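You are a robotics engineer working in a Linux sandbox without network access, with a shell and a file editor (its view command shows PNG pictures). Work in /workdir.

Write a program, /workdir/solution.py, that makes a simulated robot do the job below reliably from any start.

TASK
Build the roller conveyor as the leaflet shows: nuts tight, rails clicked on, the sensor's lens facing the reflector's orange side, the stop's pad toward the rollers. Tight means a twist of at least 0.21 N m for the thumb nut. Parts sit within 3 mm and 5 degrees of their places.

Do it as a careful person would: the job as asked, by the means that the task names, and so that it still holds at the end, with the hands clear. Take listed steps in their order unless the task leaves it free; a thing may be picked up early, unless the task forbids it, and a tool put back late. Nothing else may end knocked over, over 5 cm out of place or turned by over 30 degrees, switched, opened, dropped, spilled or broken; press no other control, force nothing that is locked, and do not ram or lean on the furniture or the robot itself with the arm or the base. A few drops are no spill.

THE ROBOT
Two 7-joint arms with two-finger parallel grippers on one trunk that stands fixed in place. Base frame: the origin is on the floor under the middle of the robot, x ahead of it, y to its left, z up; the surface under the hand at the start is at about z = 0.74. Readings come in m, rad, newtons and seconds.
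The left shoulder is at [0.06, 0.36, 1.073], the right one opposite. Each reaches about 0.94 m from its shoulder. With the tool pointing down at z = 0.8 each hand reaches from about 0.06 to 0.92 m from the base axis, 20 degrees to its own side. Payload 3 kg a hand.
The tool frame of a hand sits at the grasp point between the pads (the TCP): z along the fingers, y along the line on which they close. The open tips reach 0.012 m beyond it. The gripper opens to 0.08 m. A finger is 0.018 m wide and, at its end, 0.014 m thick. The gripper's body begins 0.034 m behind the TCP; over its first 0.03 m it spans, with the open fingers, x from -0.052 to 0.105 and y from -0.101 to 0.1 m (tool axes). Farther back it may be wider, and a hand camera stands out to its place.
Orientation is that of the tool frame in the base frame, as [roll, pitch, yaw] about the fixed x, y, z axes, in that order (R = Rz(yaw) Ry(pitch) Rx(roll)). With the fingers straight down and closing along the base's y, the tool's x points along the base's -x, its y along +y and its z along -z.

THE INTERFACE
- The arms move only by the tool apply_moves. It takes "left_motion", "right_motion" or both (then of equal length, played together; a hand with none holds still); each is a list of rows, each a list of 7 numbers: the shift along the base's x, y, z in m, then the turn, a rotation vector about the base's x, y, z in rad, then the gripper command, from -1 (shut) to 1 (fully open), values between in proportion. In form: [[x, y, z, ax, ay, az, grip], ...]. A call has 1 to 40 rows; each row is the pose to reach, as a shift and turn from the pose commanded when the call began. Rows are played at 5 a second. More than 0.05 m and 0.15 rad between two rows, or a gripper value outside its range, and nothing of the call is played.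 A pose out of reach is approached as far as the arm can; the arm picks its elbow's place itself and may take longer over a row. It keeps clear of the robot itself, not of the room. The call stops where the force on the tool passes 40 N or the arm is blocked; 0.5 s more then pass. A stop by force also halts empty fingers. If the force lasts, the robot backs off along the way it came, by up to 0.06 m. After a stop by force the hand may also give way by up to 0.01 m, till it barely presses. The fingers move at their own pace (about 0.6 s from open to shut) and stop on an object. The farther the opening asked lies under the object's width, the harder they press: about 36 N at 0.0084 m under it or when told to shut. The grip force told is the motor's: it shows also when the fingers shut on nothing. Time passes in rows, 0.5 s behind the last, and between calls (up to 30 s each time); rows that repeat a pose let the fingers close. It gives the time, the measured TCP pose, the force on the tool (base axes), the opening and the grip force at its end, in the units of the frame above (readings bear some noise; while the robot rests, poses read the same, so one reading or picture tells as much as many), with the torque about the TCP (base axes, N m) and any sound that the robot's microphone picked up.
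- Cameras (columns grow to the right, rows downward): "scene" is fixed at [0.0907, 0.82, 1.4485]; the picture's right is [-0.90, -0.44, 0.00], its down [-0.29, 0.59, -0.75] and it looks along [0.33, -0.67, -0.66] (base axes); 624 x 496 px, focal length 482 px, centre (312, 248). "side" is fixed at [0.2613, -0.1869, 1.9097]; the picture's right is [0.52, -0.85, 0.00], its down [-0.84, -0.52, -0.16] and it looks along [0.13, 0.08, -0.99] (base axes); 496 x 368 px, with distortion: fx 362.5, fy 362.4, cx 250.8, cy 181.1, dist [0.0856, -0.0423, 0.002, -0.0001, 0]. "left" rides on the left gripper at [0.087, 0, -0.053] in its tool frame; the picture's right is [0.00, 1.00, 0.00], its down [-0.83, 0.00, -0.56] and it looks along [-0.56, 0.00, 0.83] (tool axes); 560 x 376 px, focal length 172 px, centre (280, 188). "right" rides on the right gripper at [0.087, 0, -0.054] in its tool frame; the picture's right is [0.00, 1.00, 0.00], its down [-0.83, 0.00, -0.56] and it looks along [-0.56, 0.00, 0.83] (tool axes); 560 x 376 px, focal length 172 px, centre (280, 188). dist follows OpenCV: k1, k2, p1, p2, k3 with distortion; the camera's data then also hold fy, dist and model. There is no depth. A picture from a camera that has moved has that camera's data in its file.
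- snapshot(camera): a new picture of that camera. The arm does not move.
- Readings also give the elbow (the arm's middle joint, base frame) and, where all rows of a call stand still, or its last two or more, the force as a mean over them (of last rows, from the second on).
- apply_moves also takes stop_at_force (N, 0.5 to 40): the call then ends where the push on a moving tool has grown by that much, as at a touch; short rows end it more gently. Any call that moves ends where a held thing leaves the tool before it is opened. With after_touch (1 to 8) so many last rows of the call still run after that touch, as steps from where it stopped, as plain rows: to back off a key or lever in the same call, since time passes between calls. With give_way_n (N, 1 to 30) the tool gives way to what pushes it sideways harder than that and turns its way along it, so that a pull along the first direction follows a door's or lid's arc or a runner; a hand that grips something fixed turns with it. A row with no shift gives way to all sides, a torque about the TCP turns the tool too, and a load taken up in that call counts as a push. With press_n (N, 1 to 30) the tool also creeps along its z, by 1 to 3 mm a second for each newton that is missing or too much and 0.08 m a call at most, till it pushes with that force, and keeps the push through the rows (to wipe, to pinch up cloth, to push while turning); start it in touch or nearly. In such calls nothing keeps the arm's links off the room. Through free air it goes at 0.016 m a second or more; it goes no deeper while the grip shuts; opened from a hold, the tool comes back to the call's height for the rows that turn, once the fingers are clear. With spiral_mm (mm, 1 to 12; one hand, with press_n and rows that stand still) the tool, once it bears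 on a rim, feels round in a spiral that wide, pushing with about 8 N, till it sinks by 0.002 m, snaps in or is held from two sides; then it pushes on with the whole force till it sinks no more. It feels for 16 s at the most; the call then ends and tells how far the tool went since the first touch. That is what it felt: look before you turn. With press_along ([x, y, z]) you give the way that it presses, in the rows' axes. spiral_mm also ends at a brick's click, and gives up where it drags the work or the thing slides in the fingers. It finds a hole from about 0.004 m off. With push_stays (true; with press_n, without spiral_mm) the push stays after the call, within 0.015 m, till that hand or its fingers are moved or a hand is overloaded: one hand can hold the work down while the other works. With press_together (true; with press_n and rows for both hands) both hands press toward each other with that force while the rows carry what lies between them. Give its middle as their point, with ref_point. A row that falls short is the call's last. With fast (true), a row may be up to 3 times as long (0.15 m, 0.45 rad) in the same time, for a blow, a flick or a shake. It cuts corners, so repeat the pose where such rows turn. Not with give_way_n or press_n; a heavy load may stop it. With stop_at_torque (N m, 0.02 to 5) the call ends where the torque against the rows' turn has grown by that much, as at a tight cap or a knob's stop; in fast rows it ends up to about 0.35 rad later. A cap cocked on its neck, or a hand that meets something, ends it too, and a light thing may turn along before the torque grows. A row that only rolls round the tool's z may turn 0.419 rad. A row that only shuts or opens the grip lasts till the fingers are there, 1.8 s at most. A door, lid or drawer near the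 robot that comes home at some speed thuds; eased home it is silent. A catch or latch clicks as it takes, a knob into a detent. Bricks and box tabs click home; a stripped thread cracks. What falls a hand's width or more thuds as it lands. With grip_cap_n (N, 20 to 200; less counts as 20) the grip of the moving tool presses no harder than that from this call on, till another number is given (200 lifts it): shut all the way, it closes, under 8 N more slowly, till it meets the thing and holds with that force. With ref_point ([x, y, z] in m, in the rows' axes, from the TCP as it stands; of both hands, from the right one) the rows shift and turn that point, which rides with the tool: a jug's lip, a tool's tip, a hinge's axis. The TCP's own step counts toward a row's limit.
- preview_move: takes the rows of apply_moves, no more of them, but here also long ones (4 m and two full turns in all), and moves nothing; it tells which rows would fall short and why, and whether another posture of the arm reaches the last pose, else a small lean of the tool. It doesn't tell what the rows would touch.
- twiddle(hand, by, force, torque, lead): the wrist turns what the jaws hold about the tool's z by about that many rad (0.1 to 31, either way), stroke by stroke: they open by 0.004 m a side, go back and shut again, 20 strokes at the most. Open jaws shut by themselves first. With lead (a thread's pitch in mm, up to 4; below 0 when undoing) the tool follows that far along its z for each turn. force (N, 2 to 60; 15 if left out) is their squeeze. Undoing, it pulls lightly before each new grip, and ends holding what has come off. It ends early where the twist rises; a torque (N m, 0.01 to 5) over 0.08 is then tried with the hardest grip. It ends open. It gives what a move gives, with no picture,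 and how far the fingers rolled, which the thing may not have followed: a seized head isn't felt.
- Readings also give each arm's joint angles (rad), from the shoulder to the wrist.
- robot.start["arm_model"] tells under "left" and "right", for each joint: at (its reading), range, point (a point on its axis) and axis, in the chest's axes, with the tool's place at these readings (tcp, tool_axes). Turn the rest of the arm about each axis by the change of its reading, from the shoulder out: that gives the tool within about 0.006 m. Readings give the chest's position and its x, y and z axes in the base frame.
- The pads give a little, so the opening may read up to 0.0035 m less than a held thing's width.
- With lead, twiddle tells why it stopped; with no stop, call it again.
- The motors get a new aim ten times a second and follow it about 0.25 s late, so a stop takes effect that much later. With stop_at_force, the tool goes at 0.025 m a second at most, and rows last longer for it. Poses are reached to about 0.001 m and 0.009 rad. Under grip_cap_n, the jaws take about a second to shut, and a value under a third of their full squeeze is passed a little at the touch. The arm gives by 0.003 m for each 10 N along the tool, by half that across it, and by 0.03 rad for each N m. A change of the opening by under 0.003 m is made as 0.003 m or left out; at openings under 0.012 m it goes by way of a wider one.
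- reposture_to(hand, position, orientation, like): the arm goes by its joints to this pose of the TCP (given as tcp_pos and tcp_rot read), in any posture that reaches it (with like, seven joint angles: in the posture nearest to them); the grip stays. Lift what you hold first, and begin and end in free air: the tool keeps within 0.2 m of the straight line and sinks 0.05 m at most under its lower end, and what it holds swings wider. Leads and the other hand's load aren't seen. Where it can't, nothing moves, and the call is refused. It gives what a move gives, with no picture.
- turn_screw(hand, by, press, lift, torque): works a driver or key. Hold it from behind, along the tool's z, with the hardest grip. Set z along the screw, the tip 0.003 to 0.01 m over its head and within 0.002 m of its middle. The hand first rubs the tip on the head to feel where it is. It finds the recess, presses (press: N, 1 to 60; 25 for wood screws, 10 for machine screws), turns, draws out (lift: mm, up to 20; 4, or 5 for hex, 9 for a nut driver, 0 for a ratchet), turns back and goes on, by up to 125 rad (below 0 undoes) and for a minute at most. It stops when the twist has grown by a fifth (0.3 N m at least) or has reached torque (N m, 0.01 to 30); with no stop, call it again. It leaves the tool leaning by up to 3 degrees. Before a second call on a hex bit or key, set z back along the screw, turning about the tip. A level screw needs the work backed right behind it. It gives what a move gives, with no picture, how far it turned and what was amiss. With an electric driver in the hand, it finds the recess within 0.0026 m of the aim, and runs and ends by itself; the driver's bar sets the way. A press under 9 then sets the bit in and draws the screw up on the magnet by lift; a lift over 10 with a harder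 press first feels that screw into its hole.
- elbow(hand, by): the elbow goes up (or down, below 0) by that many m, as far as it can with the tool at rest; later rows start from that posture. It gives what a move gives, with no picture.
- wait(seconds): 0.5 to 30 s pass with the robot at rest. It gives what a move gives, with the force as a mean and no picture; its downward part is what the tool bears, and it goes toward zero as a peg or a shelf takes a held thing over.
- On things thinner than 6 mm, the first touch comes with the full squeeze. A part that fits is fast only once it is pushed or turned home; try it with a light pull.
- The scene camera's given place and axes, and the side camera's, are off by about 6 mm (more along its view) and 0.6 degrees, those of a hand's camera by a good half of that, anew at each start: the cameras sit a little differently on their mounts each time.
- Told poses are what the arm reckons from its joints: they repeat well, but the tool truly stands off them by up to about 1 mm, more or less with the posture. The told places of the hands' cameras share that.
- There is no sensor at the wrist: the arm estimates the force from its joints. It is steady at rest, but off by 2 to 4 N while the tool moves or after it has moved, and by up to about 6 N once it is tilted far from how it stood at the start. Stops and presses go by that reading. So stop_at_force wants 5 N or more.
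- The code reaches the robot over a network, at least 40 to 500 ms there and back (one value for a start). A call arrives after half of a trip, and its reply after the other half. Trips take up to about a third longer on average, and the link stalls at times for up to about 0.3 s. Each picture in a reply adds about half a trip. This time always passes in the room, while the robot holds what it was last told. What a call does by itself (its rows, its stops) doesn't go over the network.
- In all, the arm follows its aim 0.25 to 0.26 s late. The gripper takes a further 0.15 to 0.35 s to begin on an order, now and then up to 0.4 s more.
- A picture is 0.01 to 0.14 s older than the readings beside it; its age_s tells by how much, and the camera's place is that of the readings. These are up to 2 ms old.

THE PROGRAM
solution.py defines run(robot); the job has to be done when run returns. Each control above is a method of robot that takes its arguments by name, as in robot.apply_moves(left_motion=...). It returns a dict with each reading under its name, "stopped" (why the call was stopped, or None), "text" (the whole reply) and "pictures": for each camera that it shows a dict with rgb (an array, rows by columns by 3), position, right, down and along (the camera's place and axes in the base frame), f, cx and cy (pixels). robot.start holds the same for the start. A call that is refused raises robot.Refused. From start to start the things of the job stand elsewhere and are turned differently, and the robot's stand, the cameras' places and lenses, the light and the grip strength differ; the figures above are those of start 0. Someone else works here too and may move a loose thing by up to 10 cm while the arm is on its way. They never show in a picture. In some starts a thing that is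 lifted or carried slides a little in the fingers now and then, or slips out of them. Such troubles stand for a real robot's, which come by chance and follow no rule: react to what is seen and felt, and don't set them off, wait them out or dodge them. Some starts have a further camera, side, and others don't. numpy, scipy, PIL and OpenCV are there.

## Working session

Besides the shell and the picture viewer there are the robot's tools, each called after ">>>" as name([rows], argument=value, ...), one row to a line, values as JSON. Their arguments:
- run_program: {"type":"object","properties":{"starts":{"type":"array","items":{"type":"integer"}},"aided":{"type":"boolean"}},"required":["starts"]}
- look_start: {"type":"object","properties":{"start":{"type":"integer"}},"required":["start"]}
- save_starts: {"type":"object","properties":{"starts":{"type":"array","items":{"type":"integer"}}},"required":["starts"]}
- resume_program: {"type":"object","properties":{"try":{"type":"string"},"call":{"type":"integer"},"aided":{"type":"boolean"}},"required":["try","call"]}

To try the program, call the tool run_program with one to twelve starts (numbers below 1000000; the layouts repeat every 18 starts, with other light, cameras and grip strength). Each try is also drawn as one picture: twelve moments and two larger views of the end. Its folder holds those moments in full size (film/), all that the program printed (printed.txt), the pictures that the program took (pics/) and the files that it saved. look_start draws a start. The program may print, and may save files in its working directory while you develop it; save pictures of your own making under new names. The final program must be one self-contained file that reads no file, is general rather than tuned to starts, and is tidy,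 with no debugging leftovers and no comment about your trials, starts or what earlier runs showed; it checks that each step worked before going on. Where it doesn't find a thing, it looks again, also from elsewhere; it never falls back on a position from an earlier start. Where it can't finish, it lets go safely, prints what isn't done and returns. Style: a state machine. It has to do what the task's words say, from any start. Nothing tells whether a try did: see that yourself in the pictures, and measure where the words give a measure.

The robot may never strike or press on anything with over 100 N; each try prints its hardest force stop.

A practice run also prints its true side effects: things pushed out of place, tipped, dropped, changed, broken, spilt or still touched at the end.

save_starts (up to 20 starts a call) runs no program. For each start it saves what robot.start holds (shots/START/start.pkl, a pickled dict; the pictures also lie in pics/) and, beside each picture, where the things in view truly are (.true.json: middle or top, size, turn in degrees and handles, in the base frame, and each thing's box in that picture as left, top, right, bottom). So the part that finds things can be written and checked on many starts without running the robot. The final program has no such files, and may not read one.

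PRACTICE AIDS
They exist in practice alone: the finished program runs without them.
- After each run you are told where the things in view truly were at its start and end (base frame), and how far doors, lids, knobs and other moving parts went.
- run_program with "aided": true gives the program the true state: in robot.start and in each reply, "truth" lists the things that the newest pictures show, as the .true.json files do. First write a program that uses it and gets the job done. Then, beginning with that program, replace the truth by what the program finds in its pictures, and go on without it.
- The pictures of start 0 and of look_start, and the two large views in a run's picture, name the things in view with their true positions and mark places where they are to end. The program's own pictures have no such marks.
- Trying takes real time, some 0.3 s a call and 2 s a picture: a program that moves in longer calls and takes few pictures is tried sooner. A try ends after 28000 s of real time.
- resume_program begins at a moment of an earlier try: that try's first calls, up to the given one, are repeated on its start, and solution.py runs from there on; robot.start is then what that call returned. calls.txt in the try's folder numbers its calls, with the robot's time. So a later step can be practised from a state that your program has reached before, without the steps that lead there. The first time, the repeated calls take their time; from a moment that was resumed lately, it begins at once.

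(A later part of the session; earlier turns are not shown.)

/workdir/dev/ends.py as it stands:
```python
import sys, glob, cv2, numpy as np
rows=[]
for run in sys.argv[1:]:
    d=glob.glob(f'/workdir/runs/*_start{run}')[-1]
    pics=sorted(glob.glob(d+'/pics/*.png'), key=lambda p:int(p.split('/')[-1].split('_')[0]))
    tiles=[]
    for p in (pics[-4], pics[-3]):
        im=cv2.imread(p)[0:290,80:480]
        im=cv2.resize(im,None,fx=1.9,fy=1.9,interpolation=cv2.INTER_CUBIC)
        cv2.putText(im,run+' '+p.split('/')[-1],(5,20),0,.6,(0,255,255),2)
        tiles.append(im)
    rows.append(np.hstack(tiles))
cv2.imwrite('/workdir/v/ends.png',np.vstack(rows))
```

View /workdir/v/ends.png

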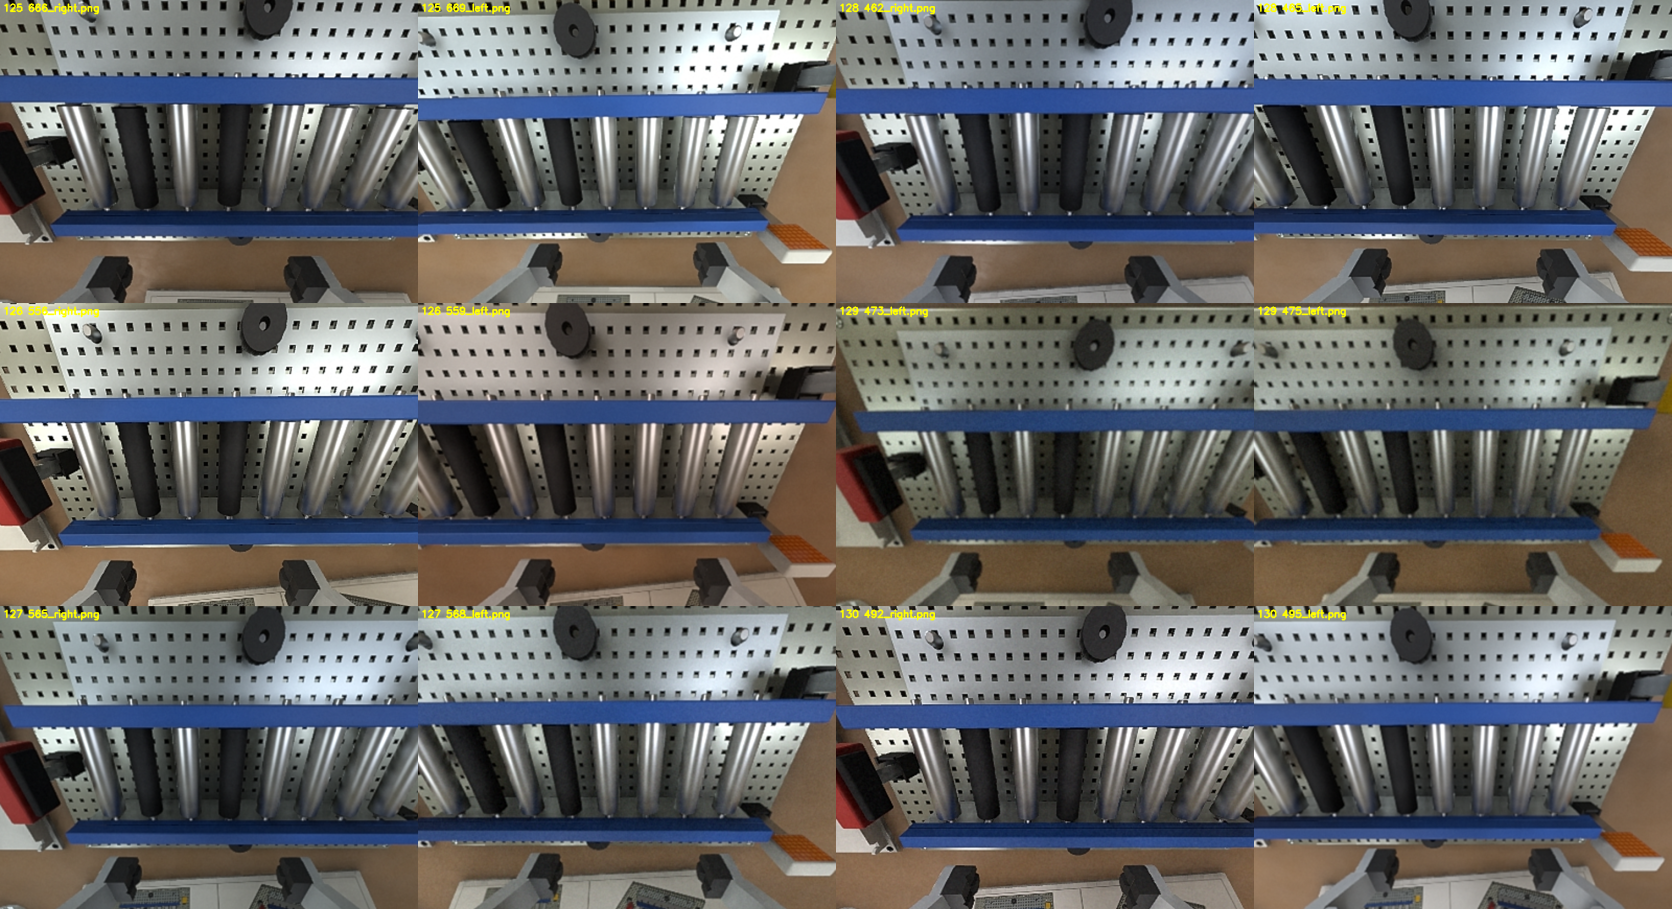

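View /workdir/runs/039_start125/film.png

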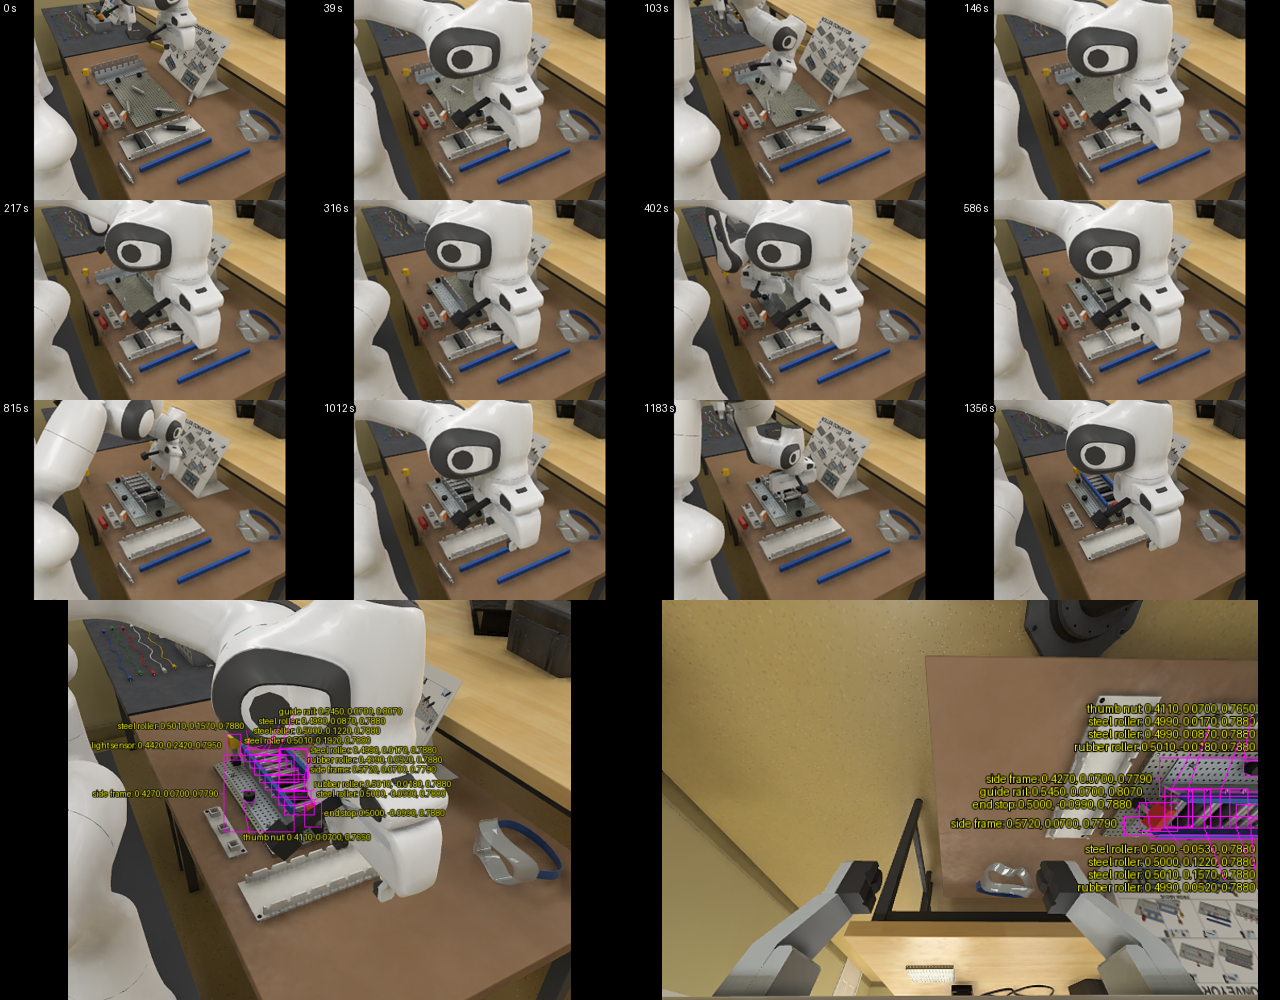

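>>> run_program(starts=[131,132,133,134,135,136], aided=false)

```text
start 131: the program ran to its end; ended at 3766 s after 1019 calls; force stops 0; side effects: none; picture: runs/040_start131/film.png
truly, at the start (base frame, m): side frame middle [0.645, 0.342, 0.766], turned 179.0 degrees; side frame middle [0.628, 0.453, 0.766], turned 172.0 degrees; steel roller middle [0.47, -0.218, 0.76], turned 0.0 degrees; steel roller middle [0.55, -0.218, 0.76], turned 0.0 degrees; steel roller middle [0.684, -0.504, 0.75], turned 98.0 degrees; steel roller middle [0.605, 0.122, 0.763], turned -142.0 degrees; rubber roller middle [0.688, 0.053, 0.763], turned 163.0 degrees; steel roller middle [0.651, -0.239, 0.756], turned 108.0 degrees; rubber roller middle [0.436, -0.36, 0.75], turned 4.0 degrees; steel roller middle [0.819, -0.161, 0.75], turned 24.0 degrees; light sensor middle [0.524, 0.215, 0.782], turned -44.0 degrees; reflector middle [0.518, 0.12, 0.782], turned -128.0 degrees; end stop middle [0.458, -0.023, 0.781], turned -5.0 degrees; thumb nut middle [0.511, -0.081, 0.749], turned 101.0 degrees; guide rail middle [0.665, -0.338, 0.749], turned 14.0 degrees; thumb nut middle [0.434, 0.234, 0.749], turned -98.0 degrees
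truly, at the end (base frame, m): side frame middle [0.578, 0.071, 0.779], turned -90.0 degrees; side frame middle [0.722, 0.071, 0.779], turned 90.0 degrees; steel roller middle [0.651, 0.193, 0.788], turned 90.0 degrees; steel roller middle [0.649, 0.159, 0.788], turned 90.0 degrees; steel roller middle [0.651, 0.124, 0.788], turned 92.0 degrees; steel roller middle [0.65, 0.089, 0.788], turned 90.0 degrees; rubber roller middle [0.65, -0.017, 0.788], turned 90.0 degrees; steel roller middle [0.65, -0.052, 0.788], turned 90.0 degrees; rubber roller middle [0.651, 0.053, 0.788], turned 90.0 degrees; steel roller middle [0.65, 0.018, 0.788], turned 90.0 degrees; light sensor middle [0.483, 0.173, 0.752], turned -33.0 degrees; reflector middle [0.093, 0.173, 0.053], turned -124.0 degrees; end stop middle [0.204, -0.056, 0.057], turned -124.0 degrees; thumb nut middle [0.561, 0.07, 0.765], turned 67.0 degrees; guide rail middle [0.694, 0.071, 0.807], turned 90.0 degrees; thumb nut middle [0.739, 0.07, 0.765], turned -144.0 degrees
set_down: the left arm falls short
carry: the left arm was stopped: stopped in row 25 (left hand): the held thing left the tool; the commanded pose is now the measured one
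approach: the steel roller is not where it was
carry: the left arm was stopped: stopped in row 11 (left hand): the held thing left the tool; the commanded pose is now the measured one
carry: the right arm was stopped: stopped in row 6 (right hand): the held thing left the tool; the commanded pose is now the measured one
approach: the reflector is not where it was
choose: no way found for the reflector
grasp: the fingers met something at the reflector
Not done: reflector, sensor, stop

start 132: the program ran to its end; ended at 959 s after 464 calls; force stops 0; side effects: none; picture: runs/040_start132/film.png
truly, at the start (base frame, m): side frame middle [0.48, 0.401, 0.766], turned 180.0 degrees; side frame middle [0.479, 0.528, 0.766], turned 13.0 degrees; steel roller middle [0.359, 0.212, 0.75], turned 0.0 degrees; steel roller middle [0.409, -0.071, 0.75], turned -130.0 degrees; steel roller middle [0.565, 0.206, 0.763], turned 169.0 degrees; steel roller middle [0.724, -0.047, 0.75], turned 44.0 degrees; rubber roller middle [0.485, -0.043, 0.763], turned 3.0 degrees; steel roller middle [0.536, 0.089, 0.763], turned 62.0 degrees; rubber roller middle [0.541, -0.186, 0.756], turned -66.0 degrees; steel roller middle [0.65, -0.168, 0.76], turned 0.0 degrees; light sensor middle [0.336, -0.228, 0.782], turned 160.0 degrees; reflector middle [0.605, -0.088, 0.782], turned 149.0 degrees; end stop middle [0.402, -0.169, 0.781], turned 27.0 degrees; thumb nut middle [0.317, 0.029, 0.749], turned -3.0 degrees; guide rail middle [0.476, -0.283, 0.749], turned 0.0 degrees; thumb nut middle [0.419, 0.017, 0.749], turned 24.0 degrees
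truly, at the end (base frame, m): side frame middle [0.623, 0.12, 0.779], turned 90.0 degrees; side frame middle [0.478, 0.121, 0.779], turned -90.0 degrees; steel roller middle [0.55, 0.208, 0.788], turned 90.0 degrees; steel roller middle [0.549, 0.068, 0.788], turned -90.0 degrees; steel roller middle [0.55, 0.138, 0.788], turned 89.0 degrees; steel roller middle [0.55, -0.003, 0.788], turned 90.0 degrees; rubber roller middle [0.55, 0.103, 0.788], turned -90.0 degrees; steel roller middle [0.55, 0.173, 0.788], turned 90.0 degrees; rubber roller middle [0.549, 0.033, 0.788], turned -90.0 degrees; steel roller middle [0.55, 0.243, 0.788], turned 90.0 degrees; light sensor middle [0.492, 0.292, 0.795], turned -91.0 degrees; reflector middle [0.61, 0.292, 0.795], turned -90.0 degrees; end stop middle [0.55, -0.049, 0.788], turned -91.0 degrees; thumb nut middle [0.639, 0.12, 0.765], turned 9.0 degrees; guide rail middle [0.595, 0.12, 0.807], turned 90.0 degrees; thumb nut middle [0.461, 0.12, 0.765], turned -8.0 degrees
The conveyor is built.

start 133: the program ran to its end; ended at 1080 s after 482 calls; force stops 0; side effects: none; picture: runs/040_start133/film.png
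truly, at the start (base frame, m): side frame middle [0.495, 0.381, 0.766], turned -171.0 degrees; side frame middle [0.538, 0.579, 0.766], turned -168.0 degrees; steel roller middle [0.516, 0.035, 0.763], turned 92.0 degrees; steel roller middle [0.475, -0.094, 0.75], turned -87.0 degrees; steel roller middle [0.28, -0.255, 0.75], turned 169.0 degrees; steel roller middle [0.664, -0.196, 0.75], turned -1.0 degrees; rubber roller middle [0.505, -0.009, 0.763], turned -85.0 degrees; steel roller middle [0.482, -0.396, 0.75], turned 36.0 degrees; rubber roller middle [0.52, -0.168, 0.76], turned 0.0 degrees; steel roller middle [0.6, 0.171, 0.763], turned -116.0 degrees; light sensor middle [0.314, 0.197, 0.782], turned 41.0 degrees; reflector middle [0.372, -0.071, 0.782], turned -94.0 degrees; end stop middle [0.319, 0.018, 0.781], turned -27.0 degrees; thumb nut middle [0.28, -0.083, 0.749], turned -78.0 degrees; guide rail middle [0.469, -0.273, 0.749], turned 179.0 degrees; thumb nut middle [0.302, 0.305, 0.749], turned -55.0 degrees
truly, at the end (base frame, m): side frame middle [0.428, 0.12, 0.779], turned -90.0 degrees; side frame middle [0.573, 0.12, 0.779], turned 90.0 degrees; steel roller middle [0.5, 0.207, 0.788], turned 90.0 degrees; steel roller middle [0.501, 0.067, 0.788], turned -90.0 degrees; steel roller middle [0.5, -0.002, 0.788], turned 92.0 degrees; steel roller middle [0.5, 0.172, 0.788], turned 90.0 degrees; rubber roller middle [0.5, 0.032, 0.788], turned -90.0 degrees; steel roller middle [0.5, 0.242, 0.788], turned 90.0 degrees; rubber roller middle [0.5, 0.102, 0.788], turned 90.0 degrees; steel roller middle [0.501, 0.137, 0.788], turned -90.0 degrees; light sensor middle [0.443, 0.292, 0.795], turned -90.0 degrees; reflector middle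 [0.56, 0.292, 0.795], turned -90.0 degrees; end stop middle [0.5, -0.049, 0.788], turned -90.0 degrees; thumb nut middle [0.589, 0.12, 0.765], turned -171.0 degrees; guide rail middle [0.456, 0.12, 0.807], turned -90.0 degrees; thumb nut middle [0.411, 0.12, 0.765], turned 142.0 degrees
approach: the steel roller is not where it was
The conveyor is built.

start 134: the program ran to its end; ended at 982 s after 417 calls; force stops 0; side effects: none; picture: runs/040_start134/film.png
truly, at the start (base frame, m): side frame middle [0.649, 0.44, 0.766], turned -174.0 degrees; side frame middle [0.591, 0.576, 0.766], turned 174.0 degrees; steel roller middle [0.471, -0.216, 0.75], turned 89.0 degrees; steel roller middle [0.545, -0.04, 0.75], turned 89.0 degrees; steel roller middle [0.605, 0.078, 0.763], turned 121.0 degrees; steel roller middle [0.759, 0.167, 0.75], turned -162.0 degrees; rubber roller middle [0.46, -0.118, 0.76], turned 0.0 degrees; steel roller middle [0.772, 0.009, 0.75], turned -158.0 degrees; rubber roller middle [0.696, -0.142, 0.756], turned -112.0 degrees; steel roller middle [0.604, -0.365, 0.75], turned 126.0 degrees; light sensor middle [0.385, 0.422, 0.782], turned 97.0 degrees; reflector middle [0.452, -0.027, 0.782], turned -115.0 degrees; end stop middle [0.425, 0.038, 0.781], turned -90.0 degrees; thumb nut middle [0.413, 0.33, 0.749], turned -31.0 degrees; guide rail middle [0.368, -0.171, 0.749], turned 94.0 degrees; thumb nut middle [0.392, 0.214, 0.749], turned 138.0 degrees
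truly, at the end (base frame, m): side frame middle [0.528, 0.17, 0.779], turned -90.0 degrees; side frame middle [0.673, 0.171, 0.779], turned 90.0 degrees; steel roller middle [0.601, 0.293, 0.788], turned 92.0 degrees; steel roller middle [0.601, 0.047, 0.788], turned 91.0 degrees; steel roller middle [0.6, 0.258, 0.788], turned 91.0 degrees; steel roller middle [0.601, 0.118, 0.788], turned 91.0 degrees; rubber roller middle [0.601, 0.152, 0.788], turned 91.0 degrees; steel roller middle [0.6, 0.188, 0.788], turned -89.0 degrees; rubber roller middle [0.6, 0.082, 0.788], turned -90.0 degrees; steel roller middle [0.6, 0.222, 0.788], turned 90.0 degrees; light sensor middle [0.542, 0.342, 0.795], turned -90.0 degrees; reflector middle [0.66, 0.343, 0.795], turned -90.0 degrees; end stop middle [0.6, 0.001, 0.788], turned -90.0 degrees; thumb nut middle [0.689, 0.17, 0.765], turned -34.0 degrees; guide rail middle [0.556, 0.17, 0.807], turned 90.0 degrees; thumb nut middle [0.511, 0.17, 0.765], turned 114.0 degrees
approach: the steel roller is not where it was
The conveyor is built.

start 135: the program ran to its end; ended at 1019 s after 422 calls; force stops 0; side effects: none; picture: runs/040_start135/film.png
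truly, at the start (base frame, m): side frame middle [0.571, 0.392, 0.766], turned -180.0 degrees; side frame middle [0.624, 0.498, 0.766], turned -172.0 degrees; steel roller middle [0.42, -0.168, 0.76], turned 0.0 degrees; steel roller middle [0.57, 0.113, 0.763], turned -91.0 degrees; steel roller middle [0.778, 0.105, 0.75], turned 178.0 degrees; steel roller middle [0.551, -0.148, 0.756], turned -96.0 degrees; rubber roller middle [0.474, -0.046, 0.75], turned 2.0 degrees; steel roller middle [0.618, -0.421, 0.75], turned -174.0 degrees; rubber roller middle [0.772, -0.233, 0.75], turned -28.0 degrees; steel roller middle [0.767, -0.065, 0.75], turned -173.0 degrees; light sensor middle [0.471, 0.048, 0.782], turned -159.0 degrees; reflector middle [0.542, -0.088, 0.782], turned -38.0 degrees; end stop middle [0.399, 0.245, 0.775], turned 113.0 degrees; thumb nut middle [0.467, 0.204, 0.749], turned 96.0 degrees; guide rail middle [0.55, -0.27, 0.749], turned 5.0 degrees; thumb nut middle [0.386, -0.013, 0.749], turned 119.0 degrees
truly, at the end (base frame, m): side frame middle [0.528, 0.12, 0.779], turned -90.0 degrees; side frame middle [0.673, 0.12, 0.779], turned 90.0 degrees; steel roller middle [0.6, 0.207, 0.788], turned 90.0 degrees; steel roller middle [0.601, 0.243, 0.788], turned -90.0 degrees; steel roller middle [0.6, -0.002, 0.788], turned 90.0 degrees; steel roller middle [0.601, 0.068, 0.788], turned -91.0 degrees; rubber roller middle [0.6, 0.103, 0.788], turned -90.0 degrees; steel roller middle [0.601, 0.172, 0.788], turned -89.0 degrees; rubber roller middle [0.6, 0.033, 0.788], turned 90.0 degrees; steel roller middle [0.6, 0.137, 0.788], turned -91.0 degrees; light sensor middle [0.543, 0.293, 0.795], turned -90.0 degrees; reflector middle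 [0.66, 0.292, 0.795], turned -90.0 degrees; end stop middle [0.6, -0.049, 0.788], turned -90.0 degrees; thumb nut middle [0.511, 0.12, 0.765], turned -91.0 degrees; guide rail middle [0.645, 0.12, 0.807], turned 90.0 degrees; thumb nut middle [0.689, 0.12, 0.765], turned 88.0 degrees
The conveyor is built.

start 136: the program ran to its end; ended at 1015 s after 474 calls; force stops 0; side effects: none; picture: runs/040_start136/film.png
truly, at the start (base frame, m): side frame middle [0.495, 0.446, 0.766], turned 4.0 degrees; side frame middle [0.51, 0.533, 0.766], turned -180.0 degrees; steel roller middle [0.309, 0.168, 0.75], turned -17.0 degrees; steel roller middle [0.447, -0.101, 0.756], turned -115.0 degrees; steel roller middle [0.457, -0.248, 0.75], turned -87.0 degrees; steel roller middle [0.522, 0.059, 0.763], turned 169.0 degrees; rubber roller middle [0.638, -0.001, 0.763], turned -99.0 degrees; steel roller middle [0.61, -0.118, 0.76], turned 0.0 degrees; rubber roller middle [0.584, -0.279, 0.75], turned -100.0 degrees; steel roller middle [0.648, 0.09, 0.763], turned 48.0 degrees; light sensor middle [0.455, -0.035, 0.782], turned -105.0 degrees; reflector middle [0.421, 0.34, 0.782], turned 107.0 degrees; end stop middle [0.416, 0.125, 0.775], turned -26.0 degrees; thumb nut middle [0.531, 0.651, 0.749], turned -83.0 degrees; guide rail middle [0.57, -0.21, 0.749], turned 4.0 degrees; thumb nut middle [0.359, 0.254, 0.749], turned 13.0 degrees
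truly, at the end (base frame, m): side frame middle [0.478, 0.17, 0.779], turned -90.0 degrees; side frame middle [0.623, 0.17, 0.779], turned 90.0 degrees; steel roller middle [0.549, 0.188, 0.788], turned 93.0 degrees; steel roller middle [0.551, 0.117, 0.788], turned -93.0 degrees; steel roller middle [0.55, 0.047, 0.788], turned -90.0 degrees; steel roller middle [0.551, 0.223, 0.788], turned -90.0 degrees; rubber roller middle [0.551, 0.082, 0.788], turned 90.0 degrees; steel roller middle [0.55, 0.292, 0.788], turned 90.0 degrees; rubber roller middle [0.55, 0.152, 0.788], turned -90.0 degrees; steel roller middle [0.55, 0.258, 0.788], turned 90.0 degrees; light sensor middle [0.493, 0.343, 0.795], turned -90.0 degrees; reflector middle [0.61, 0.342, 0.795], turned -91.0 degrees; end stop middle [0.55, 0.001, 0.788], turned -90.0 degrees; thumb nut middle [0.639, 0.17, 0.765], turned -151.0 degrees; guide rail middle [0.595, 0.17, 0.807], turned 90.0 degrees; thumb nut middle [0.461, 0.17, 0.765], turned -29.0 degrees
approach: the frame is not where it was
The conveyor is built.
```

```bash
cd /workdir; md5sum solution.py dev/final_C.py runs/040_start131/solution.py; python3 dev/ends.py 132 133 134 135 136 136; python3 - <<'E'
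import cv2,glob,numpy as np
im=cv2.imread('v/ends.png');h=len(im)//2;cv2.imwrite('v/ends.png',cv2.resize(np.hstack([im[:h],im[h:]]),None,fx=.5,fy=.5,interpolation=cv2.INTER_AREA))
P=sorted(glob.glob('runs/040_start131/pics/*.png'),key=lambda p:int(p.split('/')[-1].split('_')[0]))
P=[p for p in P if 400<int(p.split('/')[-1].split('_')[0])<900];P=P[::max(1,len(P)//48)][:48]
T=[]
for p in P:
    t=cv2.resize(cv2.imread(p)[:320],None,fx=.55,fy=.55,interpolation=cv2.INTER_AREA);cv2.putText(t,p.split('/')[-1][:-4],(3,14),0,.5,(0,255,255),1);T.append(t)
T+=[T[0]*0]*(-len(T)%6)
cv2.imwrite('v/s131.png',np.vstack([np.hstack(T[i:i+6]) for i in range(0,len(T),6)]))
E
```

```text
0c581c43f5a16f64bf6fa21e8b20ae1d  solution.py
0c581c43f5a16f64bf6fa21e8b20ae1d  dev/final_C.py
0c581c43f5a16f64bf6fa21e8b20ae1d  runs/040_start131/solution.py
```

View /workdir/v/ends.png

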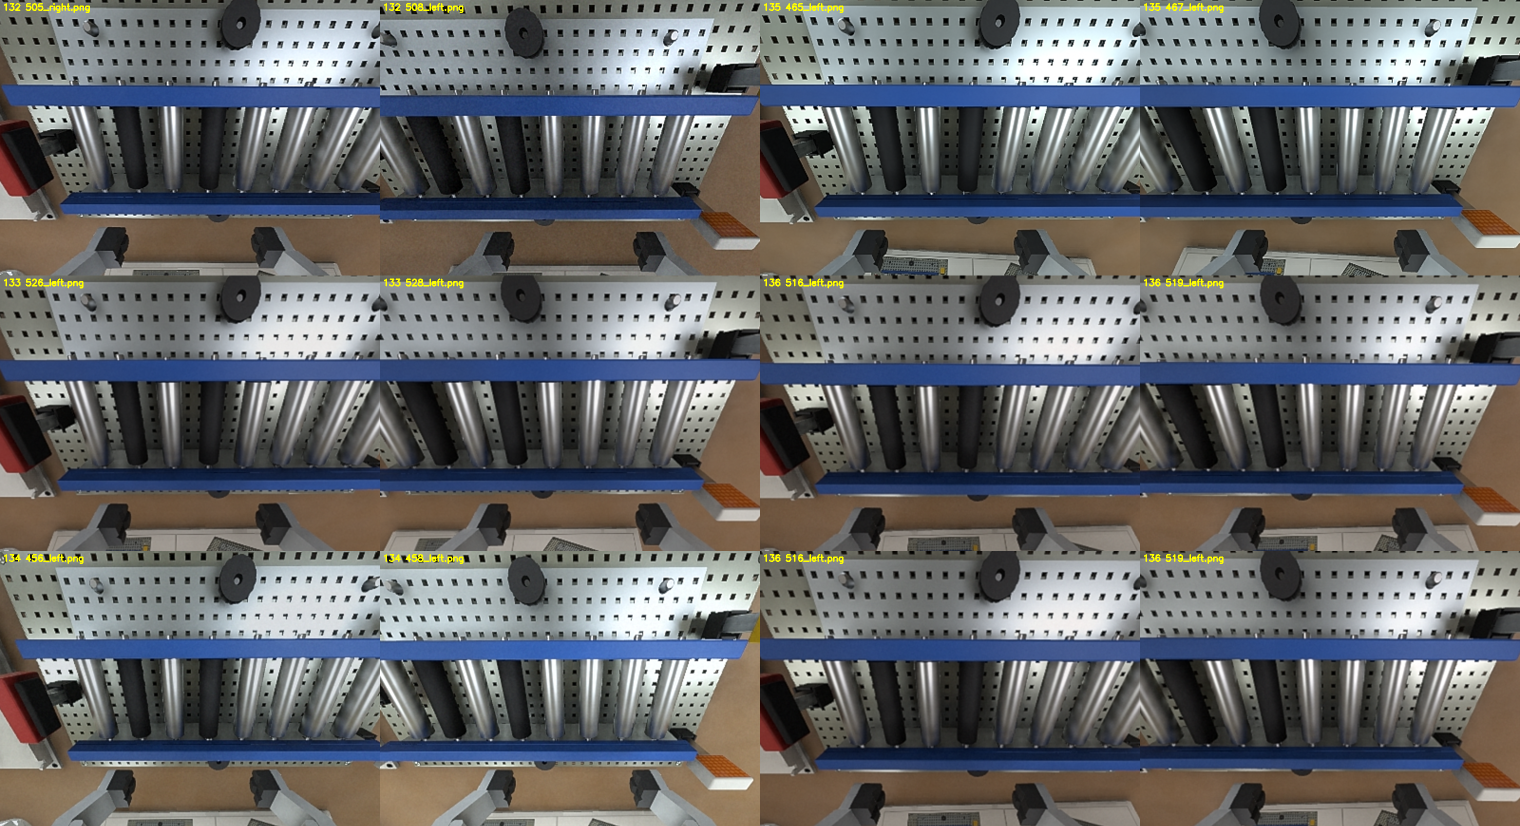

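View /workdir/v/s131.png

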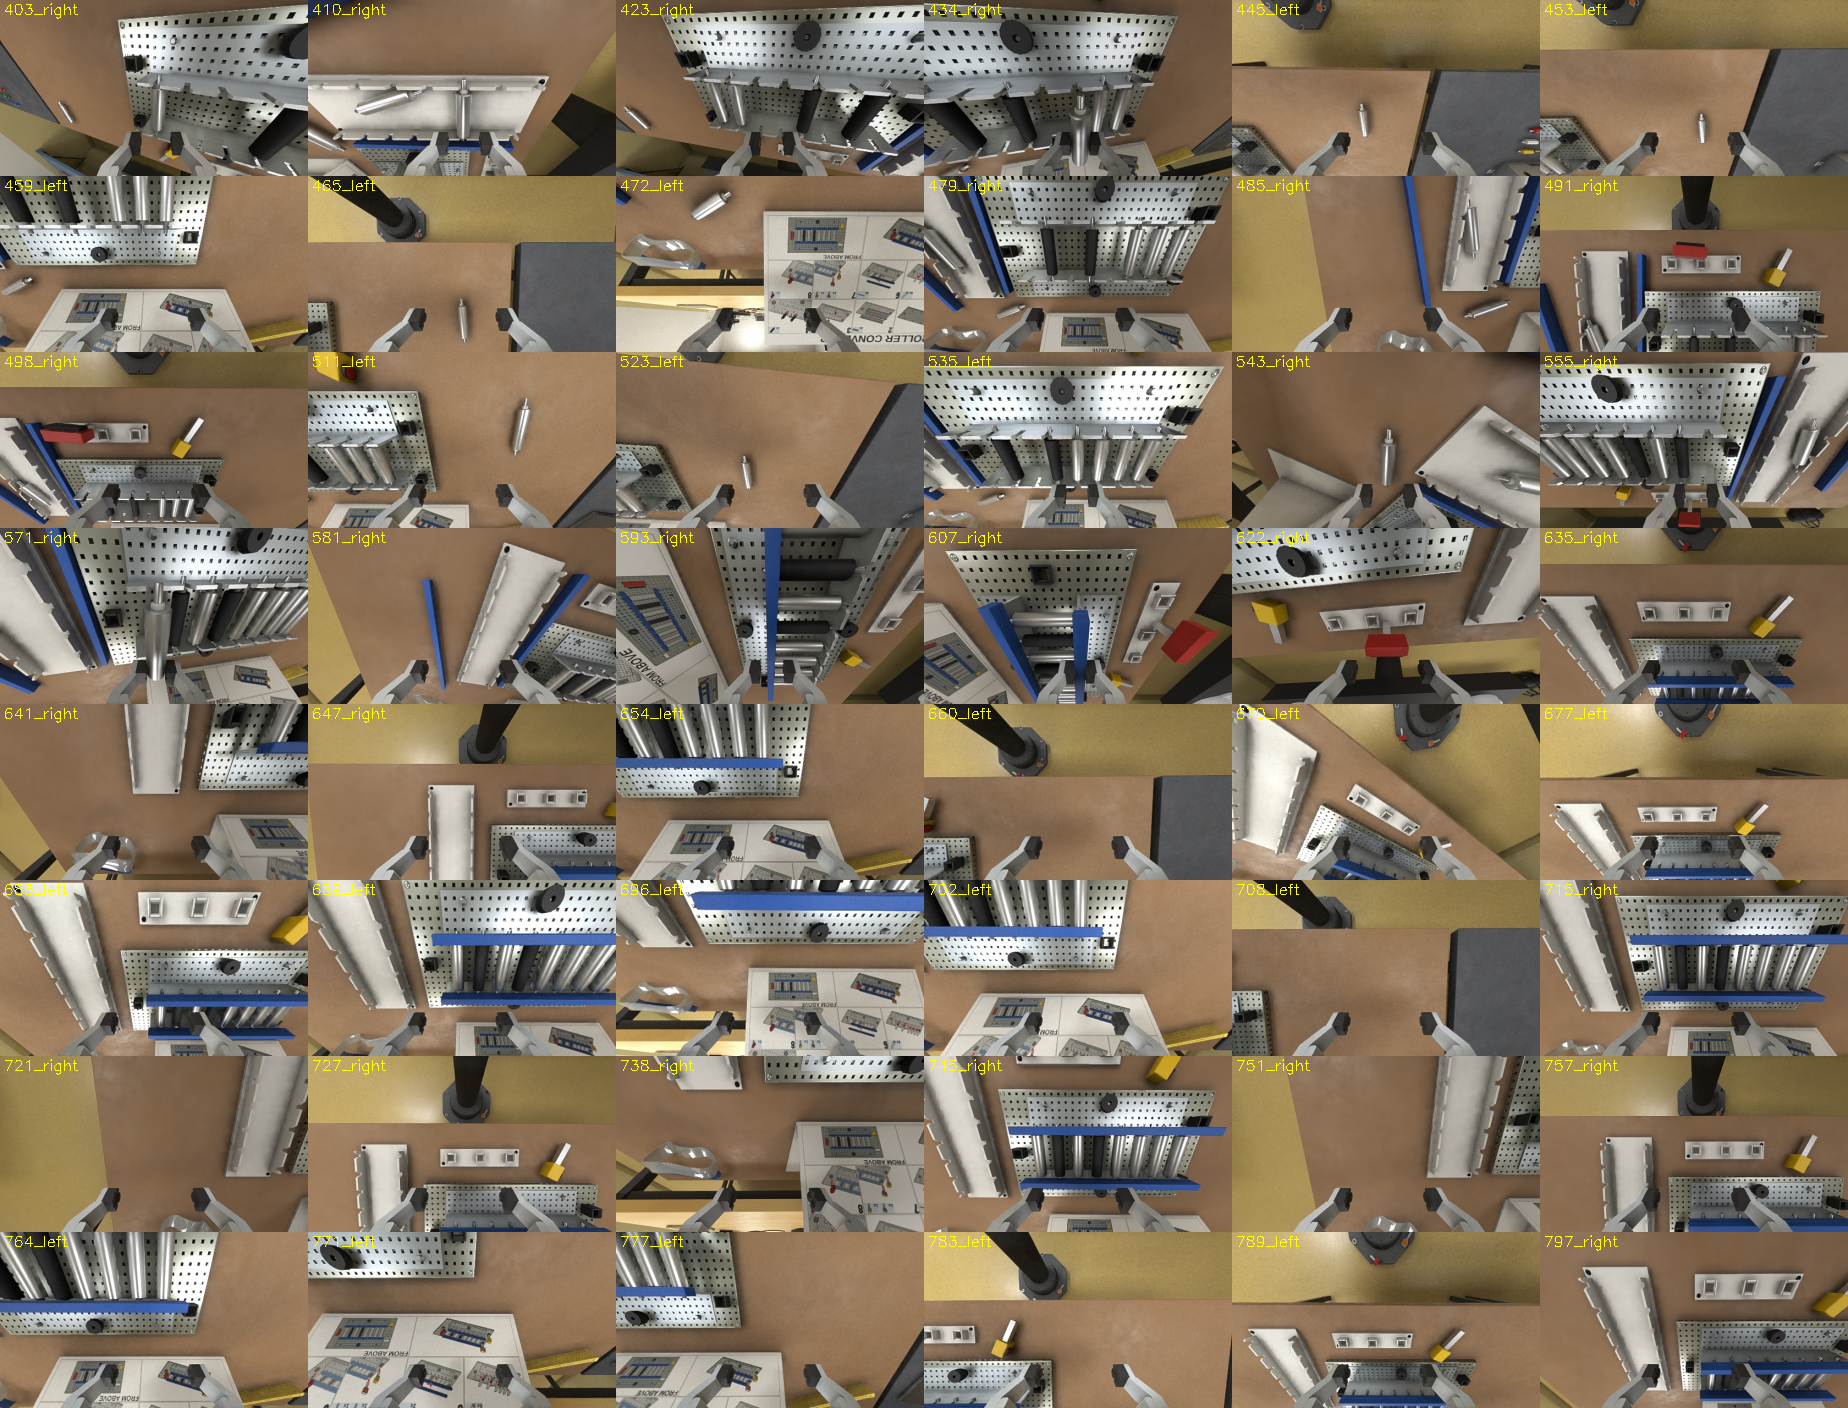

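```bash
cd /workdir; python3 - <<'E'
import cv2,glob,numpy as np
P=sorted(glob.glob('runs/040_start131/pics/*.png'),key=lambda p:int(p.split('/')[-1].split('_')[0]))
P=[p for p in P if 56<int(p.split('/')[-1].split('_')[0])<400][:66]
T=[]
for p in P:
    t=cv2.resize(cv2.imread(p)[:320],None,fx=.5,fy=.5,interpolation=cv2.INTER_AREA);cv2.putText(t,p.split('/')[-1][:-4],(3,14),0,.5,(0,255,255),1);T.append(t)
T+=[T[0]*0]*(-len(T)%6)
cv2.imwrite('v/s131.png',np.vstack([np.hstack(T[i:i+6]) for i in range(0,len(T),6)]))
E
```

```text
(no output)
```

View /workdir/v/s131.png

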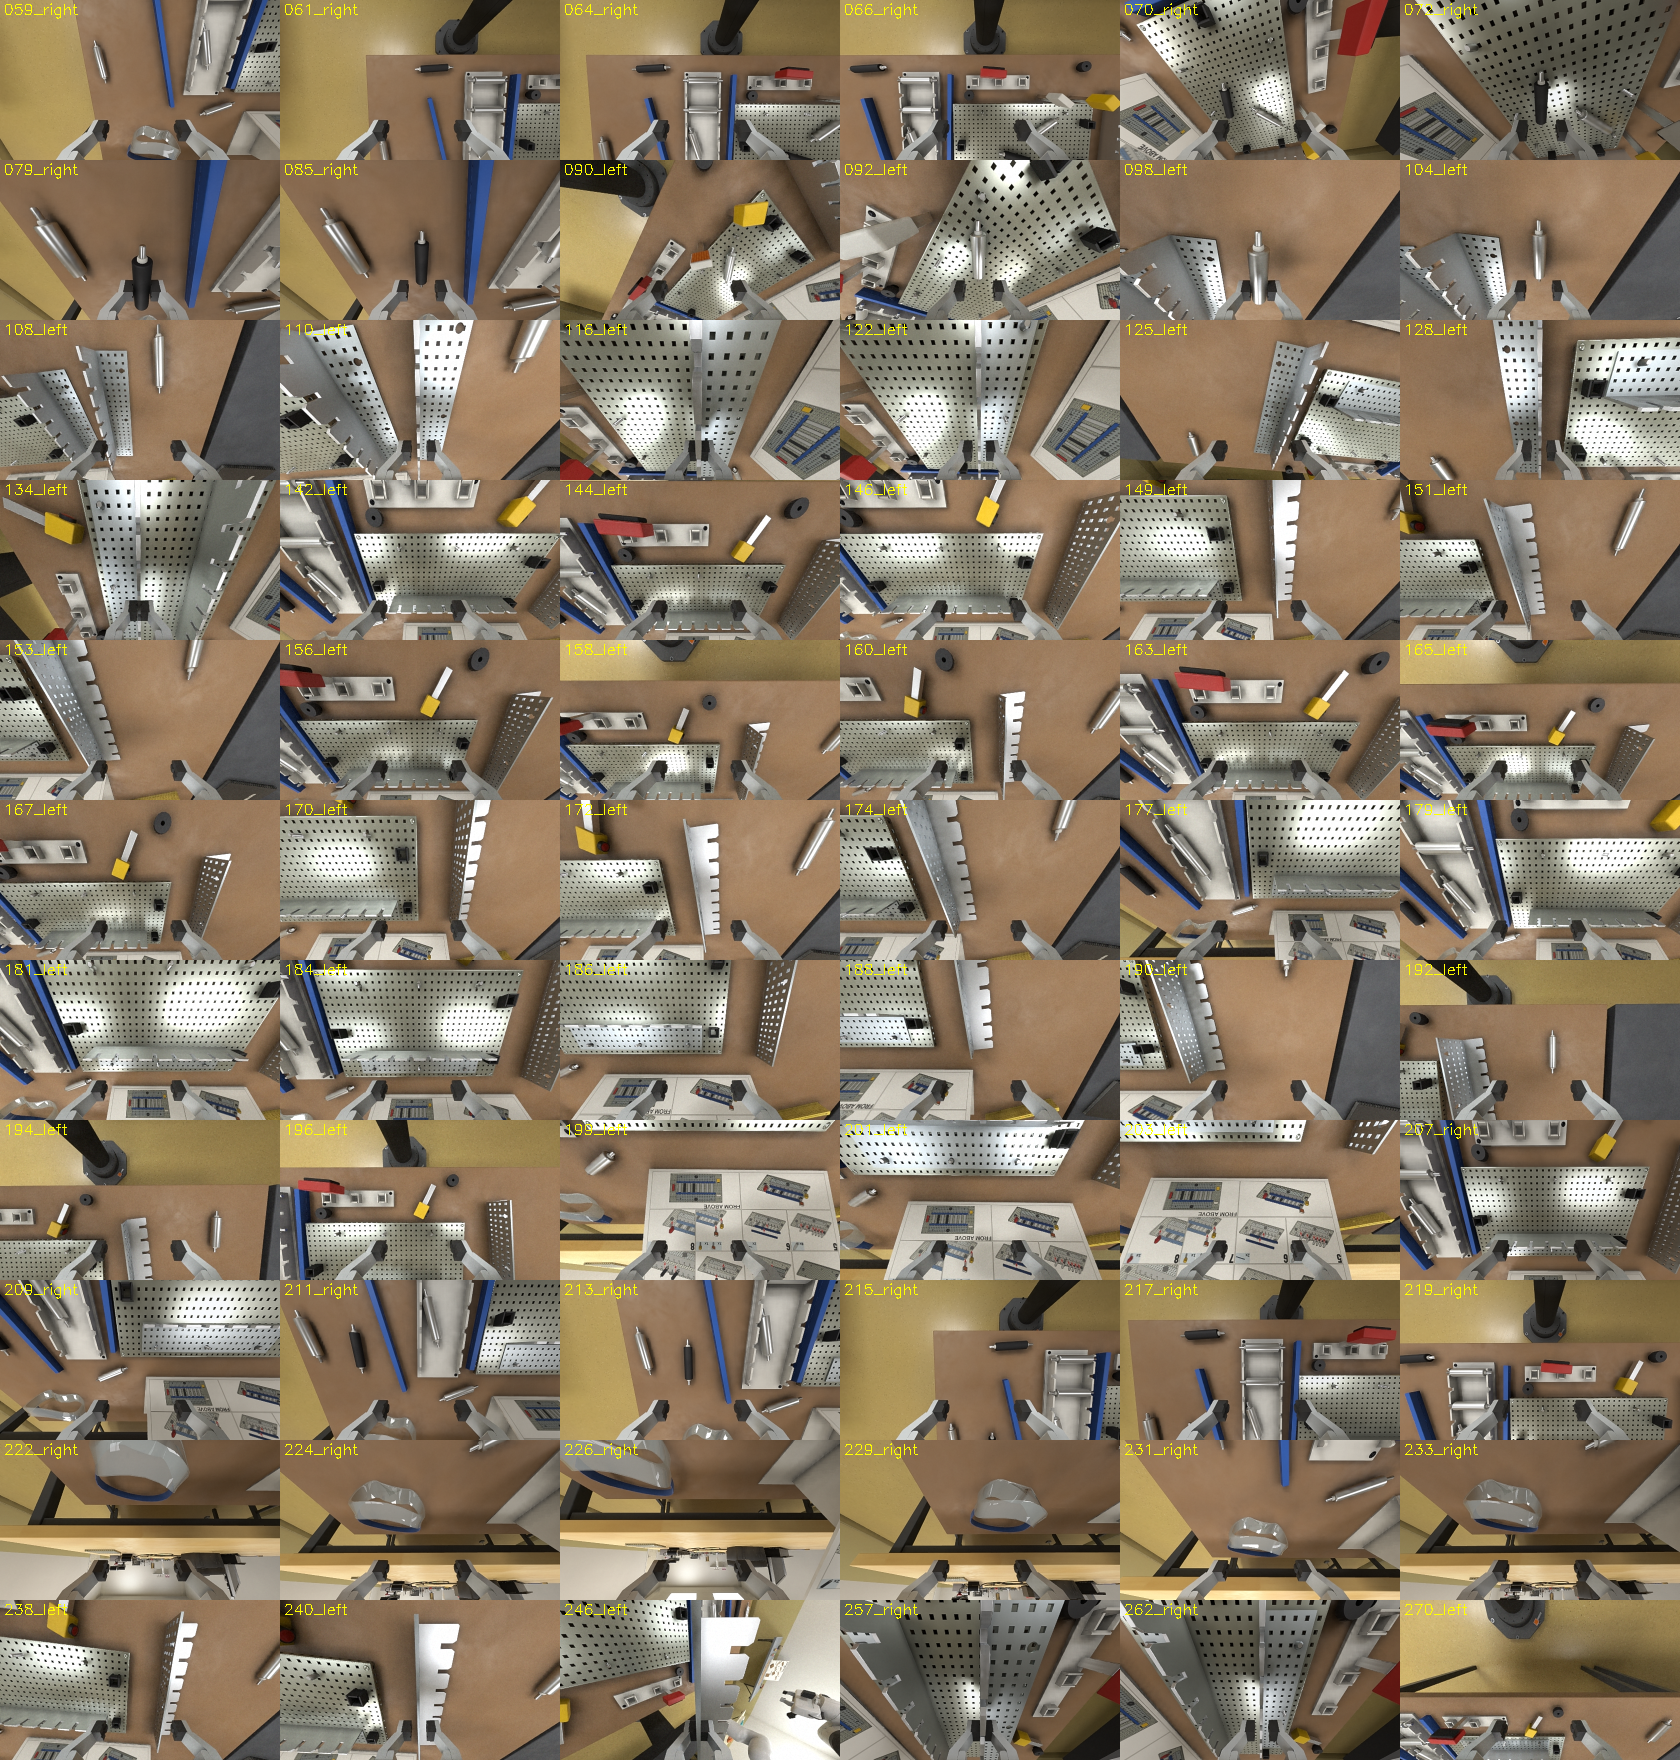

